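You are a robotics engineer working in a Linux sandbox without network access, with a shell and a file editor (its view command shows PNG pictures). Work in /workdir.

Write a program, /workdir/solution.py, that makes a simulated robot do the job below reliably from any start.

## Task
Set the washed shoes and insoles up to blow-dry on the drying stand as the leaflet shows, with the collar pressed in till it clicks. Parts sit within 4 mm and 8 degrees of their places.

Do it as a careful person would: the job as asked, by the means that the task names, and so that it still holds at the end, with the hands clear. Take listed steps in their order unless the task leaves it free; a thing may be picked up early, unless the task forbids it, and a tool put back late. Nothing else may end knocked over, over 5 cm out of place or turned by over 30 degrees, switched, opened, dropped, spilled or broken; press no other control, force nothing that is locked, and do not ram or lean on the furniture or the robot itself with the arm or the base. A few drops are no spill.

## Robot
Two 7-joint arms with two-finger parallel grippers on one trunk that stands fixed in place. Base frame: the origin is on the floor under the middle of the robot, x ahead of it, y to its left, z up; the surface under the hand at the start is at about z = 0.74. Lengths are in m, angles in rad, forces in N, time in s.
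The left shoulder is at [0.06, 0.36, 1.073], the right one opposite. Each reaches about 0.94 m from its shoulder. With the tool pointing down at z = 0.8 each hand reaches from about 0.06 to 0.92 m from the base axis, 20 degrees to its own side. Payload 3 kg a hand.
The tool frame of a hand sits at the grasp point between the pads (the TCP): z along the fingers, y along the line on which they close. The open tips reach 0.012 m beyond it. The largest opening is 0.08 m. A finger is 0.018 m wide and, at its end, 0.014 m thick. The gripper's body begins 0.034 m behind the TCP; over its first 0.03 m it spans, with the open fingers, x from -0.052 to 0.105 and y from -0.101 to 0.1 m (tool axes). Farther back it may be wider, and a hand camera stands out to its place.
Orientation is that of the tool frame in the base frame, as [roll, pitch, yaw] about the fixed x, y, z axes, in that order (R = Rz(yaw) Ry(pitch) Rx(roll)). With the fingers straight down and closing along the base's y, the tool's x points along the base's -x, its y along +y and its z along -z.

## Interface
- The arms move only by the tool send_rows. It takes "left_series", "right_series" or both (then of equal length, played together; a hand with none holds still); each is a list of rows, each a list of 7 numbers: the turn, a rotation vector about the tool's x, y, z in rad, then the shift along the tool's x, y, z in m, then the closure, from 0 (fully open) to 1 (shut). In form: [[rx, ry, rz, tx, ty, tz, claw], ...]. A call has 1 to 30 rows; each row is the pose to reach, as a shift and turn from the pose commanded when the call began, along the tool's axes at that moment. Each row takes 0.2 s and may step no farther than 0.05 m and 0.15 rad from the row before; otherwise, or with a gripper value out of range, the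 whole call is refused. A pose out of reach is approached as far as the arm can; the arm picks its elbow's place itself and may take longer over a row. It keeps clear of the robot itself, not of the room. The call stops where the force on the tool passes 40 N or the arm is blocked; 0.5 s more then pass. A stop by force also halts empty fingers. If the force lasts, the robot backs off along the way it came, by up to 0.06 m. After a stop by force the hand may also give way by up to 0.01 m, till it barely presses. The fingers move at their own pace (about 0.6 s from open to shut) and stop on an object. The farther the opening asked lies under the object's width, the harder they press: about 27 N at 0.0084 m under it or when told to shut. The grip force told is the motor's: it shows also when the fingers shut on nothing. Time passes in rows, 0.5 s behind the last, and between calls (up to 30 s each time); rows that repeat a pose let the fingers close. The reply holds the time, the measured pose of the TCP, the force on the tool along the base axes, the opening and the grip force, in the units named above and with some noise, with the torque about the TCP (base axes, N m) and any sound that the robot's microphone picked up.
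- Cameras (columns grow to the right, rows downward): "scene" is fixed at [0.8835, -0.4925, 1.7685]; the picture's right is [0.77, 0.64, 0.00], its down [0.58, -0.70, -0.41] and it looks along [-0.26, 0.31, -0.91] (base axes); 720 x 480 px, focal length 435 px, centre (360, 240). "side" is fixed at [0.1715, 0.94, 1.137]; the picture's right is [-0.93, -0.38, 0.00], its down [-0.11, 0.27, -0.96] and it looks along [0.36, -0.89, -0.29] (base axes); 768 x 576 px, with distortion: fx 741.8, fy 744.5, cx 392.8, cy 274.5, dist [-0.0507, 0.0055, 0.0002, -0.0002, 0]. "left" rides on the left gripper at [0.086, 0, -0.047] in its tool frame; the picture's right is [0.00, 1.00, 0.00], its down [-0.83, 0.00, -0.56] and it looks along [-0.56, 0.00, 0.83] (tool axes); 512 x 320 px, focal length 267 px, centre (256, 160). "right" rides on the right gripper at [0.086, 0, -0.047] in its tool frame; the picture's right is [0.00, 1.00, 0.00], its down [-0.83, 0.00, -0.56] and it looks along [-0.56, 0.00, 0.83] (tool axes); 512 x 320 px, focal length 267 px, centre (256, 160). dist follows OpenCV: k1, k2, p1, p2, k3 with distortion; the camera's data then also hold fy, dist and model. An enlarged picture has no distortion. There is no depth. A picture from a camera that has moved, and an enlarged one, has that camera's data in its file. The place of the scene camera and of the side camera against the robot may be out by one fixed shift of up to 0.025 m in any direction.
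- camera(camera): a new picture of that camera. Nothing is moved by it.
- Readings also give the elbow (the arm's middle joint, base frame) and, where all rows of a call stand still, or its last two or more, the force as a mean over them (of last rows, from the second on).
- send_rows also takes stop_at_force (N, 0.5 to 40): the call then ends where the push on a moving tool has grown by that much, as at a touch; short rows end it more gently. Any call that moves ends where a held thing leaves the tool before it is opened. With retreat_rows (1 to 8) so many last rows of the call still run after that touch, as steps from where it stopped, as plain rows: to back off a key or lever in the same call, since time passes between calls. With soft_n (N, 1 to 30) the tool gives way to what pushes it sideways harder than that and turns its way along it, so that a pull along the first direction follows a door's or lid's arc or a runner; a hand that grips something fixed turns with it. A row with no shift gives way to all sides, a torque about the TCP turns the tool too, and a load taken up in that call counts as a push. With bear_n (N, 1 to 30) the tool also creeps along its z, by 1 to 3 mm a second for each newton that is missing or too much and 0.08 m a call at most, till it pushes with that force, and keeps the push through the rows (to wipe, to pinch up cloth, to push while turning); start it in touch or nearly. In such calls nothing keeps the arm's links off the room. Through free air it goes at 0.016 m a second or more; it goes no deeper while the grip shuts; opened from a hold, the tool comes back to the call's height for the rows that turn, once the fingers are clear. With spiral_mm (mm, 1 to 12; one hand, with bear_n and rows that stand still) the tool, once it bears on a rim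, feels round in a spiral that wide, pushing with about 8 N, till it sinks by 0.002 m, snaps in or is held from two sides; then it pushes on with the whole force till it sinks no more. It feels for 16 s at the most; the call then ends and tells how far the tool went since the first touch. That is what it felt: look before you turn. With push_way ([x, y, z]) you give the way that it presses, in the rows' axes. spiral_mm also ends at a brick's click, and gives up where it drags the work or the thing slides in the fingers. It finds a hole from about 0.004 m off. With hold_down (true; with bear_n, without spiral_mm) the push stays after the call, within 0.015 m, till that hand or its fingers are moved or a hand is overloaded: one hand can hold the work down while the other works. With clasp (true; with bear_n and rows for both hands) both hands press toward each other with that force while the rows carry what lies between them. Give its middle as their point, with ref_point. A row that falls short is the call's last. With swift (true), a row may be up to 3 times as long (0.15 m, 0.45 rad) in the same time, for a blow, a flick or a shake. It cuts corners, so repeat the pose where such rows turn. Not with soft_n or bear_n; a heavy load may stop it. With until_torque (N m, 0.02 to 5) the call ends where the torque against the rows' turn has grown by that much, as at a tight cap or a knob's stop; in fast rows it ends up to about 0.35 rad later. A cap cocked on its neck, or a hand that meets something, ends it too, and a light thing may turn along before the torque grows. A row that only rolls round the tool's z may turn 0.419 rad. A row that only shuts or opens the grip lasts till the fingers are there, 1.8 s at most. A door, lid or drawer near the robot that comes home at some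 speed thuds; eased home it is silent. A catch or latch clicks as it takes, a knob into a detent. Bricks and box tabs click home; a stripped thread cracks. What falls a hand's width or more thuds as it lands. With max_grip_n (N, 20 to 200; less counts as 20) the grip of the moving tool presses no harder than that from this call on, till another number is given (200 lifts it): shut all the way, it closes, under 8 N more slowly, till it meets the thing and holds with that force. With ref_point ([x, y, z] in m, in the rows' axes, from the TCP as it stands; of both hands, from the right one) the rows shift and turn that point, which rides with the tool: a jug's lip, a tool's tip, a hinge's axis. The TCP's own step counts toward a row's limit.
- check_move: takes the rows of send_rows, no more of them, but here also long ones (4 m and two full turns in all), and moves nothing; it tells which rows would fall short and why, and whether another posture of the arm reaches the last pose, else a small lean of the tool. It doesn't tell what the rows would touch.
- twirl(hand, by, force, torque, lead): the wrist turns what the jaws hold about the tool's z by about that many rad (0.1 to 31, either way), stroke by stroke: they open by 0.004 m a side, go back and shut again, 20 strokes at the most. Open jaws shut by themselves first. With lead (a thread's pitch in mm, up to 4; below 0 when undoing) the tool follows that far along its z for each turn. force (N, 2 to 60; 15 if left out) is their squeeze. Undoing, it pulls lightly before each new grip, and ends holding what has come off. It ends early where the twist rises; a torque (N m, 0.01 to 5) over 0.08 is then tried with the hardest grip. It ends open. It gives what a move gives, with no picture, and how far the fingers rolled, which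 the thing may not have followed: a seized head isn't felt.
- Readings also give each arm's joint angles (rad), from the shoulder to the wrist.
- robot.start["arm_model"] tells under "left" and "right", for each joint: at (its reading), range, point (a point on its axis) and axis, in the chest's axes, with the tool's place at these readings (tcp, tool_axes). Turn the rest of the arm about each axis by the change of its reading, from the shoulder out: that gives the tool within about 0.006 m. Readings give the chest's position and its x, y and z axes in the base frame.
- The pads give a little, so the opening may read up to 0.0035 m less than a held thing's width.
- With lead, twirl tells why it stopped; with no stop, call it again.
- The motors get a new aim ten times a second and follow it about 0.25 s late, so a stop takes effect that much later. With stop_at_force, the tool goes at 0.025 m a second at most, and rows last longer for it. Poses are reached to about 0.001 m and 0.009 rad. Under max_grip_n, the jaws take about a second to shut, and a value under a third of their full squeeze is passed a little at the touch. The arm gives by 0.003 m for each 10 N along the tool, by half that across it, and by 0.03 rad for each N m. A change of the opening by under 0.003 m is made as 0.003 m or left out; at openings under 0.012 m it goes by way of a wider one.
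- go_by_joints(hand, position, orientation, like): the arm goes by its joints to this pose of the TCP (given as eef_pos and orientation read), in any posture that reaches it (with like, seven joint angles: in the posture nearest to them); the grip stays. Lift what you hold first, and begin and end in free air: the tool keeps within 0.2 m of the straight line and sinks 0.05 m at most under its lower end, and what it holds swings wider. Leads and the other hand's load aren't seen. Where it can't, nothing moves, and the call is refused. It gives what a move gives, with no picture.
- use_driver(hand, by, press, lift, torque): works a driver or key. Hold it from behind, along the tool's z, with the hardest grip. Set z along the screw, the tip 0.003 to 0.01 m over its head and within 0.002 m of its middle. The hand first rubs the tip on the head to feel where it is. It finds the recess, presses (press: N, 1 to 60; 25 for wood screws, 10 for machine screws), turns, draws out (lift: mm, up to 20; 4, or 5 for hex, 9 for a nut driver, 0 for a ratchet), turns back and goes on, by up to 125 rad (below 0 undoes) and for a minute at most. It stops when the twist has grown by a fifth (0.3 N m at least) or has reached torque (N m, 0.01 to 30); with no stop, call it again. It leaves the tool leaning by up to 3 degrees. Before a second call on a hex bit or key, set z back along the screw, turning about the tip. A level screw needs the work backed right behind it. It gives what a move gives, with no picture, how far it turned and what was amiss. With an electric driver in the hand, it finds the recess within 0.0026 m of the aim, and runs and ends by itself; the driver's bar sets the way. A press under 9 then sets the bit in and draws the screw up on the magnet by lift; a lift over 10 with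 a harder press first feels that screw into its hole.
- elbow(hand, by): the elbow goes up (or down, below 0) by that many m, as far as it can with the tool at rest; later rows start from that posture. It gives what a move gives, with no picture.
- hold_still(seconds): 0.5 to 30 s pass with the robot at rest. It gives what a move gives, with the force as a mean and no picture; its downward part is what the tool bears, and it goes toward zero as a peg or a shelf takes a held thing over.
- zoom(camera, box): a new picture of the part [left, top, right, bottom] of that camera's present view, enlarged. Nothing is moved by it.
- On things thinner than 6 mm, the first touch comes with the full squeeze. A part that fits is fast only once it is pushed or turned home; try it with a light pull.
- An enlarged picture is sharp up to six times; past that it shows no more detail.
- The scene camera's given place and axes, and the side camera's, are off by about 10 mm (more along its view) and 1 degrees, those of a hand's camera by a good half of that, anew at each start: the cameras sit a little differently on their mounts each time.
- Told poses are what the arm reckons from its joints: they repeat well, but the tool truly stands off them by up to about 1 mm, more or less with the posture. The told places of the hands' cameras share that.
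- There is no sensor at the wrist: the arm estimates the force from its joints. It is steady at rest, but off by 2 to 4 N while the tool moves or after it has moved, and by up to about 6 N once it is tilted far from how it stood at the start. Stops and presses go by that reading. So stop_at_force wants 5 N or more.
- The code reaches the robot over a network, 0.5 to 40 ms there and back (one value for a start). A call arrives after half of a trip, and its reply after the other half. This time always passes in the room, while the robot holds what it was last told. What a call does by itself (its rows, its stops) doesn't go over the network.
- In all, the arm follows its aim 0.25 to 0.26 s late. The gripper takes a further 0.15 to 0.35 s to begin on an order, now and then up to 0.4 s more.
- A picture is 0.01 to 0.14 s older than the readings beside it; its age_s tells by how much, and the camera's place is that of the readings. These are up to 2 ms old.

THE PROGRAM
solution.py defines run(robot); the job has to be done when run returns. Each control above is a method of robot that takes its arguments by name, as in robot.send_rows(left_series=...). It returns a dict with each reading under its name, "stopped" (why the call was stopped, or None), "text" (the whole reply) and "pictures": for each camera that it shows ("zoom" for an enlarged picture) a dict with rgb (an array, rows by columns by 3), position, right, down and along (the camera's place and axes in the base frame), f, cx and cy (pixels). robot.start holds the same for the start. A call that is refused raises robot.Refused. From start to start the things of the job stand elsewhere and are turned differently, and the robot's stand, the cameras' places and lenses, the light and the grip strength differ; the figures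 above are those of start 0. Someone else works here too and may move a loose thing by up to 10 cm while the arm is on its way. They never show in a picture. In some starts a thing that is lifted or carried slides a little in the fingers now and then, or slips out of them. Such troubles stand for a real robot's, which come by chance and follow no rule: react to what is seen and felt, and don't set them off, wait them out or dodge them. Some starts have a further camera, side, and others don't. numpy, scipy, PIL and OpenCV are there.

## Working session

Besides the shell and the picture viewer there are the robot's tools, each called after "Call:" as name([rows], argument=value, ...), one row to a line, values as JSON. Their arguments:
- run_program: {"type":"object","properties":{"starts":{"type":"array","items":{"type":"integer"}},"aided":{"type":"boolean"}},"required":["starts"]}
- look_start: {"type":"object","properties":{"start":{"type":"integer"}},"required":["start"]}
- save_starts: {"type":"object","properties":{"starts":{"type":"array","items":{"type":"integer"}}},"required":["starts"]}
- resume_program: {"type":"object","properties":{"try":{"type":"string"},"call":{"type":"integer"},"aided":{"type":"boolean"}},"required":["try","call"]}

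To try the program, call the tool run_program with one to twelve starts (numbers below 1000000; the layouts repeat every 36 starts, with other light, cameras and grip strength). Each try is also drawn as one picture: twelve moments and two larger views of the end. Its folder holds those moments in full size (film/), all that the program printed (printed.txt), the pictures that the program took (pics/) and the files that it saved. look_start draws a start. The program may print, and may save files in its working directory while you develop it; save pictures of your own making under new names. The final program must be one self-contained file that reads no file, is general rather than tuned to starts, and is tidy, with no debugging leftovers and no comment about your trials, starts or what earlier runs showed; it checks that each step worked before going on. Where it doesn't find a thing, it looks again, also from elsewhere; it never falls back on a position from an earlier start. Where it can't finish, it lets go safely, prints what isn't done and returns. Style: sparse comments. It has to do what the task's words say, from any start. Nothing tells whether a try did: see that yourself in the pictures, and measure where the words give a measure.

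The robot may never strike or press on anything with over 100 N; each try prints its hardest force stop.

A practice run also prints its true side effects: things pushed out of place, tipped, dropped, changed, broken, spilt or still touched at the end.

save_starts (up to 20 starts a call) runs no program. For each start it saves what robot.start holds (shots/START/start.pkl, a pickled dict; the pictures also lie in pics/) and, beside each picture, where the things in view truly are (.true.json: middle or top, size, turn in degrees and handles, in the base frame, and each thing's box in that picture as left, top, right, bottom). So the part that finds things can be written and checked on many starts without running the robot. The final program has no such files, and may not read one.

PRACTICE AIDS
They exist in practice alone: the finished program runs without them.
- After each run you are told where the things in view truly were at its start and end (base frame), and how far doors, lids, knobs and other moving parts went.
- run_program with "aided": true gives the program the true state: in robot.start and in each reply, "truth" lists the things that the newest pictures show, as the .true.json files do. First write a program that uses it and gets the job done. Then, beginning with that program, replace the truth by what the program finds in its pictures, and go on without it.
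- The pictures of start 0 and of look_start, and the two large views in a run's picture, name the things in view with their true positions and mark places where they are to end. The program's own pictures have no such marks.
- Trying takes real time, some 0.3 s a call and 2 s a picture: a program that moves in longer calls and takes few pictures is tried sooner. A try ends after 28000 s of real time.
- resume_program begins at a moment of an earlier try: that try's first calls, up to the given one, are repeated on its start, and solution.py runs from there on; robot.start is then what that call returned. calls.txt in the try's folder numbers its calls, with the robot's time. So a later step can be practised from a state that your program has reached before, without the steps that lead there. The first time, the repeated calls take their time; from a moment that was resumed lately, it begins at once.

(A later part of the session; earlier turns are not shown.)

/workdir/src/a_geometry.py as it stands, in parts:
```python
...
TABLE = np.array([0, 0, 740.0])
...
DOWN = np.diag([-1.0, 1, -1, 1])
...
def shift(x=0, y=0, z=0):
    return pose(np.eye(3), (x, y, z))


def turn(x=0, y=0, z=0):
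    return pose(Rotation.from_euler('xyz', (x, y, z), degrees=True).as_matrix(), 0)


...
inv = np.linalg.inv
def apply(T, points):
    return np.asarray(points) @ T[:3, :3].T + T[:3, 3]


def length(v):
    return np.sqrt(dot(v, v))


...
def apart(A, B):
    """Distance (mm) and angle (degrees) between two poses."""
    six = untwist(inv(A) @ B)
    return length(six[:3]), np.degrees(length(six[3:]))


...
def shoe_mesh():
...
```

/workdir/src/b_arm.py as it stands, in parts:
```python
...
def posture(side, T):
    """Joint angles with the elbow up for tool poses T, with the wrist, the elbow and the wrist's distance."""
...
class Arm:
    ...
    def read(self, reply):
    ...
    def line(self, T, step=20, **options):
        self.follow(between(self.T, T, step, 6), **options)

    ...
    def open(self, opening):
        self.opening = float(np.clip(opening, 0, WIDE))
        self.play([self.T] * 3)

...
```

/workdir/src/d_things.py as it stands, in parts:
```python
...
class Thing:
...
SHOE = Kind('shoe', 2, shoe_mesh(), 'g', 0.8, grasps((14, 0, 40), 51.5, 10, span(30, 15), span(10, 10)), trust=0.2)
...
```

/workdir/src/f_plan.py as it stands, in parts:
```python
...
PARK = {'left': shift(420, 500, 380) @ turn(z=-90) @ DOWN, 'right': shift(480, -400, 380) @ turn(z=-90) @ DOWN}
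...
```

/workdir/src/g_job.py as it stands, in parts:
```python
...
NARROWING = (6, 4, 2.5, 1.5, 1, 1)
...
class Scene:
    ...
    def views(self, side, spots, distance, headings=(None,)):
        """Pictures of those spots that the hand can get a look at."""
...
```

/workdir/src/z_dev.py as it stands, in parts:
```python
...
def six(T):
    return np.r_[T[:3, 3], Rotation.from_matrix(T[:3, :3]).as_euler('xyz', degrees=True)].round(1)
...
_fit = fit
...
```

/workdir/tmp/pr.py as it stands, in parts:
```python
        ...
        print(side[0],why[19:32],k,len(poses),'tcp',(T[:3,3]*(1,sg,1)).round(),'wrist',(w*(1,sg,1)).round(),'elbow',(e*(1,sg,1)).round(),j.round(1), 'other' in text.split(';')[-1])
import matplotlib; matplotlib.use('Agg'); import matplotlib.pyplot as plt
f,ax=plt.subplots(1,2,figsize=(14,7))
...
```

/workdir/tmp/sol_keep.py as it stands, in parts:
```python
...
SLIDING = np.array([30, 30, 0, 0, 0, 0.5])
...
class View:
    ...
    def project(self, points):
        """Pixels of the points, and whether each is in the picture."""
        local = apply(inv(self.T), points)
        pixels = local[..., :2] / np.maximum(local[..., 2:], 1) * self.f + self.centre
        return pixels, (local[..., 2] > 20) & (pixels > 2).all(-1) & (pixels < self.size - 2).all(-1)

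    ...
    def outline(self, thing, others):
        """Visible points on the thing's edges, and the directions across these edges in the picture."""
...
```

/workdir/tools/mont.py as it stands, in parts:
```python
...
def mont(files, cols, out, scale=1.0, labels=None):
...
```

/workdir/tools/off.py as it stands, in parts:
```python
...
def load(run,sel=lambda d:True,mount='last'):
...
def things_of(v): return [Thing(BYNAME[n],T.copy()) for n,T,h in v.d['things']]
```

```bash
cd /workdir && python3 - <<'E'
s=open('tmp/pr.py').read(); s=s[:s.index('import matplotlib')]
s+='''
im=np.full((600,1300,3),255,np.uint8)
def pl(w,sg,c,r):
    for p in np.atleast_2d(w):
        cv2.circle(im,(int(300+p[1]*sg*0.6),int(590-p[0]*0.7)),r,c,-1); cv2.circle(im,(int(700+p[0]*0.7),int(590-p[2]*0.8)),r,c,-1)
for x in range(0,800,100): cv2.line(im,(0,int(590-x*0.7)),(650,int(590-x*0.7)),(200,200,200)); cv2.line(im,(int(700+x*0.7),0),(int(700+x*0.7),600),(200,200,200))
for y in range(-400,600,100): cv2.line(im,(int(300+y*0.6),0),(int(300+y*0.6),600),(200,200,200) if y else (0,0,0))
for side,why,k,poses,text in rows:
    sg=1 if side=='left' else -1
    big=max(apart(PARK[side],P)[1] for P in poses[:k+1])>165
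    good=poses if why=='ok' else poses[:k]
    if len(good): pl(posture(side,np.array(good))[1],sg,(0,160,0),1)
    if why!='ok' and not big:
        j,w,e,s=posture(side,poses[k]); c=(0,0,255) if 'body' in why else (255,0,255) if 'other' in why else (255,0,0)
        pl(w,sg,c,4)
        if c==(255,0,0): print('##',side,why[:24],k,j.round(2),s.round(),text[text.index('short by'):][:34])
cv2.imwrite('tmp/m.png',im)
'''
open('tmp/pr.py','w').write(s)
E
./py tmp/pr.py | grep "##" | head -40
```

```text
## right joint 2, 7 at its end (1 2 [ 0.18 -0.38  0.    2.53 -0.03  0.88 -3.14] 375.0 short by 0.009 m and 0.087 rad; an
## right joint 2, 7 at its end (1 4 [ 0.2  -0.35  0.    2.72 -0.01  0.46 -3.09] 315.0 short by 0.019 m and 0.157 rad; an
## left joint 4 at its end (1 is 5 [ 0.86 -0.55  0.    3.06  1.22 -0.37 -0.29] 205.0 short by 0.041 m and 0.244 rad; an
## right joint 7 at its end (1 is 3 [ 0.06 -0.36  0.    2.54  0.33  0.78 -3.31] 370.0 short by 0.014 m and 0.175 rad; an
## right joint 2, 7 at its end (1 2 [ 0.23 -0.51  0.    2.67 -0.07  0.74 -3.19] 330.0 short by 0.004 m and 0.035 rad; an
## left joint 2, 4 at its end (1 5 [ 0.26 -0.75  0.    3.08 -0.11  0.31  0.48] 163.0 short by 0.016 m and 0.105 rad; an
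## right joint 7 at its end (1 is 3 [ 0.18 -0.42  0.    2.75 -0.36  0.38 -2.52] 306.0 short by 0.036 m and 0.454 rad; an
## right joint 2, 7 at its end (1 2 [ 0.29 -0.56  0.    2.62 -0.09  0.99 -3.02] 346.0 short by 0.013 m and 0.105 rad; an
## right joint 2, 7 at its end (1 2 [ 0.2  -0.49  0.    2.64 -0.18  0.88 -3.  ] 340.0 short by 0.011 m and 0.122 rad; an
## right joint 2, 7 at its end (1 4 [ 0.08 -0.47  0.    2.87 -0.63  0.24 -2.6 ] 263.0 short by 0.018 m and 0.209 rad; an
## right joint 2, 7 at its end (1 2 [ 0.33 -0.54  0.    2.69 -0.11  0.81 -2.91] 323.0 short by 0.026 m and 0.209 rad; an
## right joint 2, 7 at its end (1 3 [ 0.06 -0.34  0.    2.51 -0.27  0.72 -2.6 ] 380.0 short by 0.022 m and 0.489 rad; an
## right joint 2, 7 at its end (1 2 [ 0.29 -0.53  0.    2.74 -0.25  0.61 -2.91] 308.0 short by 0.019 m and 0.157 rad; an
```

View /workdir/tmp/m.png

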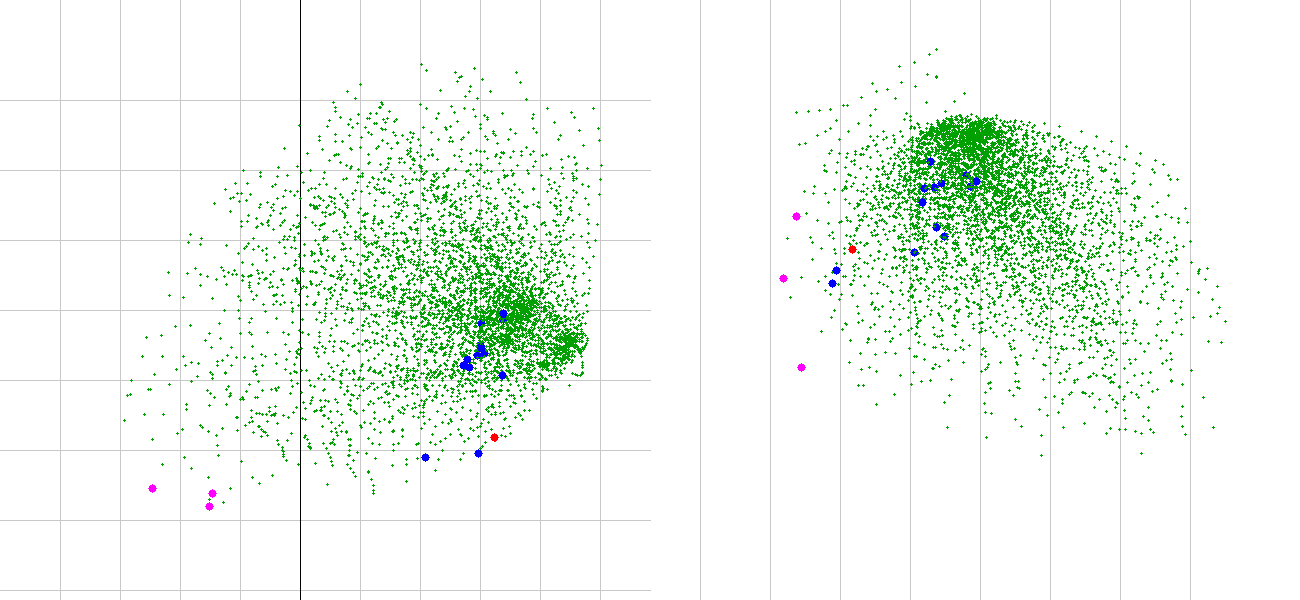

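```bash
cd /workdir && cat > tmp/v.py <<'E'
import pickle,sys,numpy as np
V=pickle.load(open('runs/021_start1/views.pkl','rb'))
last=None
for v in V:
    if v['n']>278:
        s=[(t['centre'],t['yaw'],t['tilt']) for t in v['truth'] or [] if t['name'] in('air spout',) and t['centre'][2]>0.8 and t['centre'][0]<0.66]
        if s and s!=last: print(v['n'],s); last=s
E
./py tmp/v.py; grep -h "TRUE shoe" runs/01[789]*/log.txt runs/02[01]*/log.txt | cut -d' ' -f4- | tr '\n' ';'; echo; grep -h "TRUE spout" runs/01[789]*/log.txt runs/02[01]*/log.txt | cut -d' ' -f4- | grep -E " [45]$"| tr '\n' ';'; grep -h "TRUE cart" runs/01[789]*/log.txt runs/02[01]*/log.txt | cut -d' ' -f4- | tr '\n' ';'; cat start0/pics/000_scene.json | head -c 1500
```

```text
297 [([0.631, -0.073, 0.884], -93.0, 0)]
302 [([0.63, -0.071, 0.861], -94.0, 0)]
303 [([0.631, -0.071, 0.861], -94.0, 0)]
311 [([0.631, -0.071, 0.824], -94.0, 0)]
320 [([0.632, -0.068, 0.822], -94.0, 4)]
348 [([0.632, -0.069, 0.822], -94.0, 4)]
377 [([0.632, -0.068, 0.822], -95.0, 4)]
408 [([0.632, -0.068, 0.822], -96.0, 4)]
420 [([0.633, -0.068, 0.822], -96.0, 4)]
439 [([0.633, -0.068, 0.822], -97.0, 5)]
shoe [ 1.4 -0.   0.5] 0.0 0;shoe [-0.8 -0.6  0.5] 0.0 0;shoe [-0.5 -0.3  0.5] 0.0 0;shoe [1.3 0.  0.5] 0.0 0;shoe [0.3 1.  0.5] 0.0 0;shoe [-2.2  0.9  0.5] 2.0 0;shoe [ 1.7 -1.5  0.5] 0.0 0;shoe [-0.2  0.9  0.5] 0.0 0;shoe [ 0.  -0.5  0.5] 0.0 0;shoe [-0.6 -1.4  0.5] 0.0 0;shoe [0.4 1.8 0.5] 0.0 0;shoe [1.3 0.  0.5] 1.0 0;shoe [-0.7  1.9  0.5] 0.0 0;shoe [-3.2 -0.1  0.5] 0.0 0;shoe [0.2 1.8 0.5] 0.0 0;shoe [2.  1.6 0.5] -1.0 0;shoe [0.8 0.7 0.5] 0.0 0;shoe [-1.8 -0.7  0.5] 1.0 0;shoe [0.4 1.8 0.5] 2.0 0;shoe [ 1.4 -1.   0.5] 0.0 0;shoe [0.3 2.  0.5] 1.0 0;shoe [-1.3  1.9  0.5] 0.0 0;shoe [0.4 2.8 0.5] 0.0 0;shoe [ 0.7 -0.3  0.5] 0.0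 0;
spout [-2.4 -1.2 -2.5] 1.0 4;spout [-1.9 -0.1 -2.5] 0.0 4;spout [-1.4  1.9 -2.5] -1.0 4;spout [-2.6  2.1 -2.5] 0.0 4;spout [-2.9  0.1 -2.5] 0.0 4;spout [-2.5 -0.6 -2.5] 1.0 4;spout [-2.5  2.8 -2.5] -3.0 5;spout [-2.4 -0.9 -2.5] 2.0 4;spout [-3.2 88.5 -2.5] 0.0 4;spout [-3.2  0.5 -2.5] 0.0 4;spout [-2.2 88.1 -2.5] 0.0 4;spout [-2.2  0.1 -2.5] 0.0 4;cartridge [ 1.  -0.4 -0.2] 0.0 0;cartridge [ 1.2  1.3 -0.2] 0.0 0;cartridge [290.5 -81.6 -18.2] 19.0 0;cartridge [ -28.7 -332.2  -18.2] -33.0 0;cartridge [-250.2  249.8  -18.2] 0.0 0;cartridge [ 130.  -120.   -18.2] -33.0 0;cartridge [290.5 -81.6 -18.2] 19.0 0;cartridge [ -28.9 -333.2  -18.2] -33.0 0;cartridge [-0.8  0.5 -0.2] 0.0 0;cartridge [ 1.2  2.3 -0.2] 0.0 0;cartridge [290.5 -81.6 -18.2] 19.0 0;cartridge [ -29.8 -333.1  -18.2] -33.0 0;{"position": [0.8835, -0.4925, 1.7685], "right": [0.7688, 0.6395, 0.0], "down": [0.5835, -0.7015, -0.4093], "along": [-0.2617, 0.3147, -0.9124], "f": 435.0, "cx": 360.0, "cy": 240.0, "age_s": 0.094}
```

```bash
cd /workdir && cat > tmp/drift.py <<'E'
import pickle,sys,glob,re,numpy as np
for r in sorted(sum([glob.glob('runs/'+a+'*') for a in sys.argv[1:]],[])):
    try: V=pickle.load(open(r+'/views.pkl','rb'))
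    except Exception: continue
    tm={int(l.split()[0]):float(l.split()[1]) for l in open(r+'/calls.txt') if l[0].isdigit()}
    S={}
    for v in V:
        st=[t for t in v['truth'] or [] if t['name']=='drying stand']
        if not st: continue
        st=st[0]; a=np.radians(st['yaw']); R=np.array([[np.cos(a),np.sin(a)],[-np.sin(a),np.cos(a)]])
        for t in v['truth']:
            if t['name']=='air spout' and 0.82<t['centre'][2]<0.824 and t['tilt']>2:
                p=R@(np.array(t['centre'][:2])-st['centre'][:2])*1000; k=np.sign(p[1]); y=(t['yaw']-st['yaw']+180)%360-180
                L=S.setdefault(k,[]); L.append((tm.get(v['n'],0),y,p[1]-44*k))
    for k,L in S.items():
        L=np.array(L); t0=L[0,0]; out=[];last=None
        for t,y,d in L:
            if y!=last: out.append('%ds:%d'%(t-t0,y)); last=y
        print(r[5:],int(k),' '.join(out),'| %ds dy %.1f -> %.1f'%(L[-1,0]-t0,L[0,2],L[-1,2]))
E
./py tmp/drift.py 01 02
```

```text
014_start8 1 0s:3 115s:2 | 150s dy -2.5 -> -1.5
014_start8 -1 0s:0 76s:-1 | 111s dy 0.5 -> 0.5Traceback (most recent call last):
  File "/workdir/tmp/drift.py", line 5, in <module>
    tm={int(l.split()[0]):float(l.split()[1]) for l in open(r+'/calls.txt') if l[0].isdigit()}
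                                                       ~~~~^^^^^^^^^^^^^^^^
FileNotFoundError: [Errno 2] No such file or directory: 'runs/015_start4/calls.txt'
```

```bash
cd /workdir && sed -i "s|    except Exception: continue|    except Exception: continue\n    if not glob.glob(r+'/calls.txt'): continue|" tmp/drift.py; ./py tmp/drift.py 00 01 02; ls runs | tr '\n' ' '
```

```text
014_start8 1 0s:3 115s:2 | 150s dy -2.5 -> -1.5
014_start8 -1 0s:0 76s:-1 | 111s dy 0.5 -> 0.5
019_start0 -1 0s:0 34s:1 | 109s dy -1.2 -> -1.2
019_start0 1 0s:0 | 74s dy -0.1 -> -0.1
019_start1 1 0s:0 | 98s dy 1.1 -> 2.1
019_start1 -1 0s:0 63s:-1 | 63s dy 0.9 -> 1.9
021_start0 -1 0s:0 | 136s dy -0.9 -> 0.1
021_start0 1 0s:1 | 103s dy -0.6 -> -0.6
021_start1 1 0s:0 102s:1 199s:2 | 212s dy 1.1 -> -0.9
021_start1 -1 0s:0 61s:-1 110s:-2 158s:-3 | 171s dy 1.9 -> 2.8
021_start2 1 0s:0 | 0s dy 0.5 -> 0.5
021_start4 1 0s:0 | 86s dy 0.1 -> 0.1
001_start0 003_start0 004_start0 005_start1 006_start1 007_start1 008_start3 009_start3 010_start3 011_start8 012_start8 013_start1 014_start8 015_start0 015_start1 015_start2 015_start4 015_start6 015_start7 016_start6 017_start1 018_start1 019_start0 019_start1 019_start2 019_start4 020_start0 020_start1 020_start2 020_start4 021_start0 021_start1 021_start2 021_start4 022_start0 
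```

```bash
cd /workdir && for r in runs/019* runs/02[01]*; do echo "== $r"; grep -E "TAKE .* shoe|grip shoe|placed|TRUE shoe|TAKE .* insole" $r/log.txt | awk '/TAKE .* insole/{s=1} !s||/TRUE/' | sed -E 's/^\[[^]]*\] +//; s/opening.*//; s/ +/ /g' | awk '/grip/{if(g++%3)next} {printf "%s | ", $0} /placed/{print ""}' ; echo; done | cut -c1-250
```

```text
== runs/019_start0
TAKE left shoe grasp [ 14. 0. 40. 0. 0. -180.]  | grip shoe q 0.96 delta [-0. -0.5 -0.6 0. -0.2 0. ] | placed [ 0.1 0.1 -0. 0. 0. 0.4] [0.1 0.4] | 
TAKE right shoe grasp [ 14. 0. 40. 10. 0. 180.]  | grip shoe q 0.89 delta [-0.4 0.8 -0.9 -0.3 0.1 0.1] | placed [-1.4 -0.3 0. 0. 0. -0. ] [1.5 0. ] | 
TRUE shoe [ 1.4 -0. 0.5] 0.0 0 | TRUE shoe [-0.8 -0.6 0.5] 0.0 0 | 
== runs/019_start1
TAKE left shoe grasp [14. 0. 40. 0. 0. 0.]  | grip shoe q 0.92 delta [ 1. 0.1 1.4 -0.3 0.4 -0. ] | placed [ 3.4 -0.6 -0. 0. 0. 0.2] [3.4 0.2] | 
TAKE right shoe grasp [ 14. 0. 40. 0. 0. -180.]  | grip shoe q 0.88 delta [-0.7 0.4 -0.7 0.3 0.5 0.3] | placed [ 0.8 0.1 -0. -0. 0. 0. ] [0.8 0. ] | 
TAKE left shoe grasp [14. 0. 40. 10. 0. 0.]  | TAKE left shoe grasp [14. 0. 40. 10. 0. 0.]  | grip shoe q 0.96 delta [-2.4 0.6 1.6 -0.5 2.5 -0. ] | placed [-1. -0. 0. 0. 0. 0.] [1. 0.] | 
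TRUE shoe [-0.5 -0.3 0.5] 0.0 0 | TRUE shoe [1.3 0. 0.5] 0.0 0 | 
== runs/019_start2
TAKE left shoe grasp [14. 0. 40. 10. 0. 0.]  | grip shoe q 0.91 delta [-0.3 -0.4 0.6 -0.4 1.4 0.5] | TAKE left shoe grasp [14. 0. 40. 10. 0. 0.]  | grip shoe q 0.98 delta [-0.3 -0.6 -3.2 -0.5 -1. 1. ] | placed [-1.1 1.6 0. 0. 0. 1.3] [2. 1.3] | 
TAKE right shoe grasp [ 14. 0. 40. -10. 0. 180.]  | grip shoe q 0.94 delta [-0.1 -1. -1.2 0.6 0.3 -0.6] | placed [-0.2 0.5 -0. 0. 0. -0.6] [0.6 0.6] | 
TRUE shoe [0.3 1. 0.5] 0.0 0 | TRUE shoe [-2.2 0.9 0.5] 2.0 0 | 
== runs/019_start4
TAKE left shoe grasp [14. 0. 40. 10. 0. 0.]  | grip shoe q 0.99 delta [ 1.1 0.4 0.2 0.3 -0.3 -0. ] | placed [-0.1 1.2 0. 0. 0. 0.3] [1.2 0.3] | 
TAKE left shoe grasp [14. 0. 40. 0. 15. 0.]  | grip shoe q 1.00 delta [-0.1 0. 0.5 -0.3 0.9 -0. ] | placed [-4.2 -1.6 0. -0. 0. -0.5] [4.5 0.5] | 
TAKE left shoe grasp [14. 0. 40. 10. 0. 0.]  | grip shoe q 0.95 delta [-2.5 -0.7 -2.6 -0.1 0.6 1.3] | placed [-2.1 1. 0. 0. 0. 1.6] [2.3 1.6] | 
TRUE shoe [ 1.7 -1.5 0.5] 0.0 0 | TRUE shoe [-0.2 0.9 0.5] 0.0 0 | 
== runs/020_start0
TAKE left shoe grasp [ 14. 0. 40. 0. 0. -180.]  | grip shoe q 0.95 delta [ 0.2 -0.2 -0.6 -0.1 -0.1 0.1] | placed [-0.7 0.6 0. -0. 0. 0.1] [0.9 0.1] | 
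TAKE right shoe grasp [ 14. 0. 40. 10. 0. 180.]  | grip shoe q 0.90 delta [ 0.2 0.9 -1.1 -0.1 0.1 0.2] | placed [-0.6 -0.7 0. -0. 0. -0.4] [0.9 0.4] | 
TRUE shoe [ 0. -0.5 0.5] 0.0 0 | TRUE shoe [-0.6 -1.4 0.5] 0.0 0 | 
== runs/020_start1
TAKE left shoe grasp [14. 0. 40. 0. 0. 0.]  | grip shoe q 0.97 delta [ 1.8 0.4 0.7 -0.1 -0.9 -0.1] | placed [ 2.4 0.1 -0. 0. 0. 0.4] [2.4 0.4] | 
TAKE left shoe grasp [14. 0. 40. 10. 0. 0.]  | grip shoe q 0.96 delta [ 0.4 0.6 -0.4 -0.1 -0.2 0. ] | placed [-0.9 1.9 0. 0. 0. 0.2] [2.1 0.2] | 
TRUE shoe [0.4 1.8 0.5] 0.0 0 | TRUE shoe [1.3 0. 0.5] 1.0 0 | 
== runs/020_start2
TAKE left shoe grasp [14. 0. 40. 10. 0. 0.]  | grip shoe q 0.92 delta [ 0.6 -0.2 0.5 -0.3 1.3 0.5] | placed [-2.3 0.5 0. -0. 0. 0.2] [2.4 0.2] | 
TAKE right shoe grasp [ 14. 0. 40. -10. 0. 180.]  | grip shoe q 0.95 delta [-0.2 -1.2 -1.1 0.7 0.3 -0.5] | TAKE right shoe grasp [ 14. 0. 40. -10. 0. 180.]  | grip shoe q 0.95 delta [-1.2 -0.4 -1.2 0.4 -0.5 -0.2] | placed [-1.2 1.2 0. 0. -0. 0.1] [1.
TRUE shoe [-0.7 1.9 0.5] 0.0 0 | TRUE shoe [-3.2 -0.1 0.5] 0.0 0 | 
== runs/020_start4
TAKE left shoe grasp [14. 0. 40. 10. 0. 0.]  | grip shoe q 0.99 delta [ 1.1 0.4 -0.2 0.2 -0.6 0.3] | placed [ 1.1 0.8 -0. -0. 0. -1.3] [1.3 1.3] | 
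TAKE left shoe grasp [14. 0. 40. 0. 15. 0.]  | grip shoe q 1.00 delta [ 0.8 0. -0.2 -0.4 0.6 0. ] | placed [-3.7 -0.4 0. -0. 0. -0.7] [3.8 0.7] | 
TAKE left shoe grasp [14. 0. 40. 10. 0. 0.]  | grip shoe q 0.98 delta [ 0.5 0.6 0.2 -0.1 1.4 0. ] | placed [-1.3 1.5 0. 0. 0. 1.8] [2. 1.8] | 
TRUE shoe [0.2 1.8 0.5] 0.0 0 | TRUE shoe [2. 1.6 0.5] -1.0 0 | 
== runs/021_start0
TAKE left shoe grasp [ 14. 0. 40. 0. 0. -180.]  | grip shoe q 0.97 delta [-0.1 -0.1 -0.1 -0. -0.1 0.1] | placed [ 0.5 0.4 -0. -0. 0. 0.1] [0.6 0.1] | 
TAKE right shoe grasp [ 14. 0. 40. 10. 0. 180.]  | TAKE left shoe grasp [ 14. 0. 40. -10. 0. 0.]  | grip shoe q 0.91 delta [-0.4 -0.4 0.8 -0. 1. -0.6] | placed [-1.5 -0.2 0. 0. 0. 1. ] [1.5 1. ] | 
TRUE shoe [0.8 0.7 0.5] 0.0 0 | TRUE shoe [-1.8 -0.7 0.5] 1.0 0 | 
== runs/021_start1
TAKE left shoe grasp [14. 0. 40. 0. 0. 0.]  | grip shoe q 0.98 delta [ 2.3 -0. 0.1 -0.3 -2.2 0. ] | placed [ 2. -0.5 -0. -0. 0. -0.1] [2. 0.1] | 
TAKE left shoe grasp [14. 0. 40. 10. 0. 0.]  | grip shoe q 1.00 delta [ 1.1 0.6 -0.2 0.1 -0.7 -0.3] | grip shoe q 0.97 delta [-2.3 -0.5 -1.9 0.1 2. 0.6] | placed [-2.5 1. 0. 0. 0. 0.1] [2.7 0.1] | 
TAKE right shoe grasp [ 14. 0. 40. -10. 0. 180.]  | placed [-0.5 0.9 0. 0. 0. 1.8] [1. 1.8] | 
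TRUE shoe [0.4 1.8 0.5] 2.0 0 | TRUE shoe [ 1.4 -1. 0.5] 0.0 0 | 
== runs/021_start2
TAKE left shoe grasp [14. 0. 40. 10. 0. 0.]  | grip shoe q 0.93 delta [-0.4 -0.4 0.5 -0.5 0.5 0.8] | placed [-0.6 1.8 0. 0. 0. -0. ] [1.9 0. ] | 
TAKE right shoe grasp [ 14. 0. 40. -10. 0. 180.]  | grip shoe q 0.95 delta [ 0.3 -0.6 -0.4 0.3 0.2 -0.7] | placed [-0.2 1.4 0. 0. -0. 0.5] [1.5 0.5] | 
TRUE shoe [0.3 2. 0.5] 1.0 0 | TRUE shoe [-1.3 1.9 0.5] 0.0 0 | 
== runs/021_start4
TAKE left shoe grasp [14. 0. 40. 10. 0. 0.]  | grip shoe q 0.98 delta [ 1.1 0.3 0.9 0.4 0.2 -0.3] | placed [-1. 1.6 0. 0. 0. 0.5] [1.9 0.5] | 
TAKE left shoe grasp [14. 0. 40. 0. 15. 0.]  | grip shoe q 0.99 delta [ 0.8 0.1 0.9 -0.1 0.5 -0. ] | placed [-5.1 -1.3 0. -0. 0. -0.8] [5.3 0.8] | 
TAKE left shoe grasp [14. 0. 40. 10. 0. 0.]  | grip shoe q 0.97 delta [-2.2 -0.6 -2.1 -0.2 0.7 1.2] | placed [ 0.3 1.5 -0. 0. 0. 1.5] [1.5 1.5] | 
TRUE shoe [0.4 2.8 0.5] 0.0 0 | TRUE shoe [ 0.7 -0.3 0.5] 0.0 0 | 
```

```bash
cd /workdir && cat > tmp/shoe.py <<'E'
from tools.off import *
import glob
def true_pose(t,kind):
    c=np.array(t['centre'])*1000-TABLE; R=turn(z=t['yaw']); T=shift(*(c-apply(R,kind.mesh.centre)))@R; T[2,3]=0 if T[2,3]<6 else 12; return T
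DATA=[]
for r in sorted(glob.glob('runs/019*')+glob.glob('runs/02[01]*')):
    r=r[5:]
    arms,V=load(r,lambda d:d['n']<130 and d['gap']>56)
    first=True
    for v in V:
        if v.d['i']<14 or not v.d['truth']: continue
        if any(h for n,T,h in v.d['things']): continue
        th=things_of(v)
        for t in v.d['truth']:
            if t['name']!='washed green shoe' or t['tilt']>0: continue
            T=true_pose(t,SHOE); me=min([x for x in th if x.kind is SHOE] or [None],key=lambda x:x and apart(x.T,T)[0])
            if me is None or apart(me.T,T)[0]>8: continue
            if first and v.d['i']==14: print(r,'survey',six(inv(T)@me.T)[[0,1,5]])
            rel=inv(T)@v.tool
            if length(rel[:2,3]-(14,0))<35 and rel[2,3]<135: DATA.append((r,v,T,[x for x in th if x is not me],rel))
def test(mesh,show=False):
    E={0:[],1:[]}
    for r,v,T,others,rel in DATA:
        s=Thing(SHOE,T@shift(1,0.5),mesh); q=S._fit(s,[v],others,NARROWING,SLIDING); e=six(inv(T)@s.T)
        E[int(rel[0,0]>0)].append((e[0],e[1],e[5],q))
        if show: print(r,v.d['n'],six(rel@DOWN),e[[0,1,5]],round(q,2))
    for k in E: a=np.array(E[k]); print('  flip',k,len(a),'mean',a.mean(0),'sd',a.std(0))
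if __name__=='__main__':
    test(SHOE.mesh)
    m=shoe_mesh(); a,b=m.edges[:,2:].T
    m.sharp=(m.colours[a]=='w')!=(m.colours[b]=='w'); test(m)
    m.sharp=m.sharp&False; test(m)
    ims=[]
    for r,v,T,others,rel in DATA[::7][:12]:
        im=cv2.convertScaleAbs(v.rgb[...,::-1],alpha=1.5)
        for u in v.project(v.outline(Thing(SHOE,T),others)[0])[0]: cv2.circle(im,tuple(int(x) for x in (u-0.5)*16),8,(0,0,255),-1,cv2.LINE_AA,4)
        ims.append(im)
    from tools.mont import mont; mont(ims,3,'tmp/m.jpg')
E
./py tmp/shoe.py
```

```text
019_start0 survey [ 0.8 -0.6 -0.4]
019_start0 survey [ 0.3  0.1 -0.5]
019_start1 survey [-0.1 -0.8  0.6]
019_start1 survey [ 0.2  0.  -0.6]
019_start2 survey [-1.2  0.9  0.4]
019_start2 survey [-0.4  1.  -0.7]
019_start4 survey [-0.3 -0.1  0. ]
019_start4 survey [ 0.6  0.5 -0.4]
020_start0 survey [ 0.9 -0.7 -0.2]
020_start0 survey [ 0.3  0.2 -0.3]
020_start1 survey [ 0.3 -0.7  0.5]
020_start1 survey [ 0.2 -0.1 -0.3]
020_start2 survey [-1.   0.4  0.5]
020_start2 survey [-1.3  1.  -0.4]
020_start4 survey [-0.3 -0.2 -0. ]
020_start4 survey [ 0.7  0.6 -0.4]
021_start0 survey [ 1.1 -0.8 -0.1]
021_start0 survey [ 0.4  0.2 -0.4]
021_start1 survey [ 0.  -0.7  0.5]
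021_start1 survey [ 0.4 -0.4 -0.5]
021_start2 survey [-1.1  0.4  0.4]
021_start2 survey [-1.1  1.1 -0.6]
021_start4 survey [-0.2  0.1 -0.2]
021_start4 survey [ 0.9  0.3 -0.2]
  flip 0 74 mean [0.44 0.1  0.04 0.95] sd [0.41 0.53 0.34 0.03]
  flip 1 38 mean [-0.19 -0.03 -0.03  0.93] sd [0.35 0.33 0.37 0.02]
  flip 0 74 mean [0.44 0.1  0.04 0.95] sd [0.41 0.53 0.34 0.03]
  flip 1 38 mean [-0.19 -0.03 -0.03  0.93] sd [0.35 0.33 0.37 0.02]
  flip 0 74 mean [ 0.37  0.22 -0.13  0.92] sd [0.58 0.56 0.48 0.07]
  flip 1 38 mean [-0.25 -0.03 -0.    0.93] sd [0.4  0.35 0.4  0.02]
```

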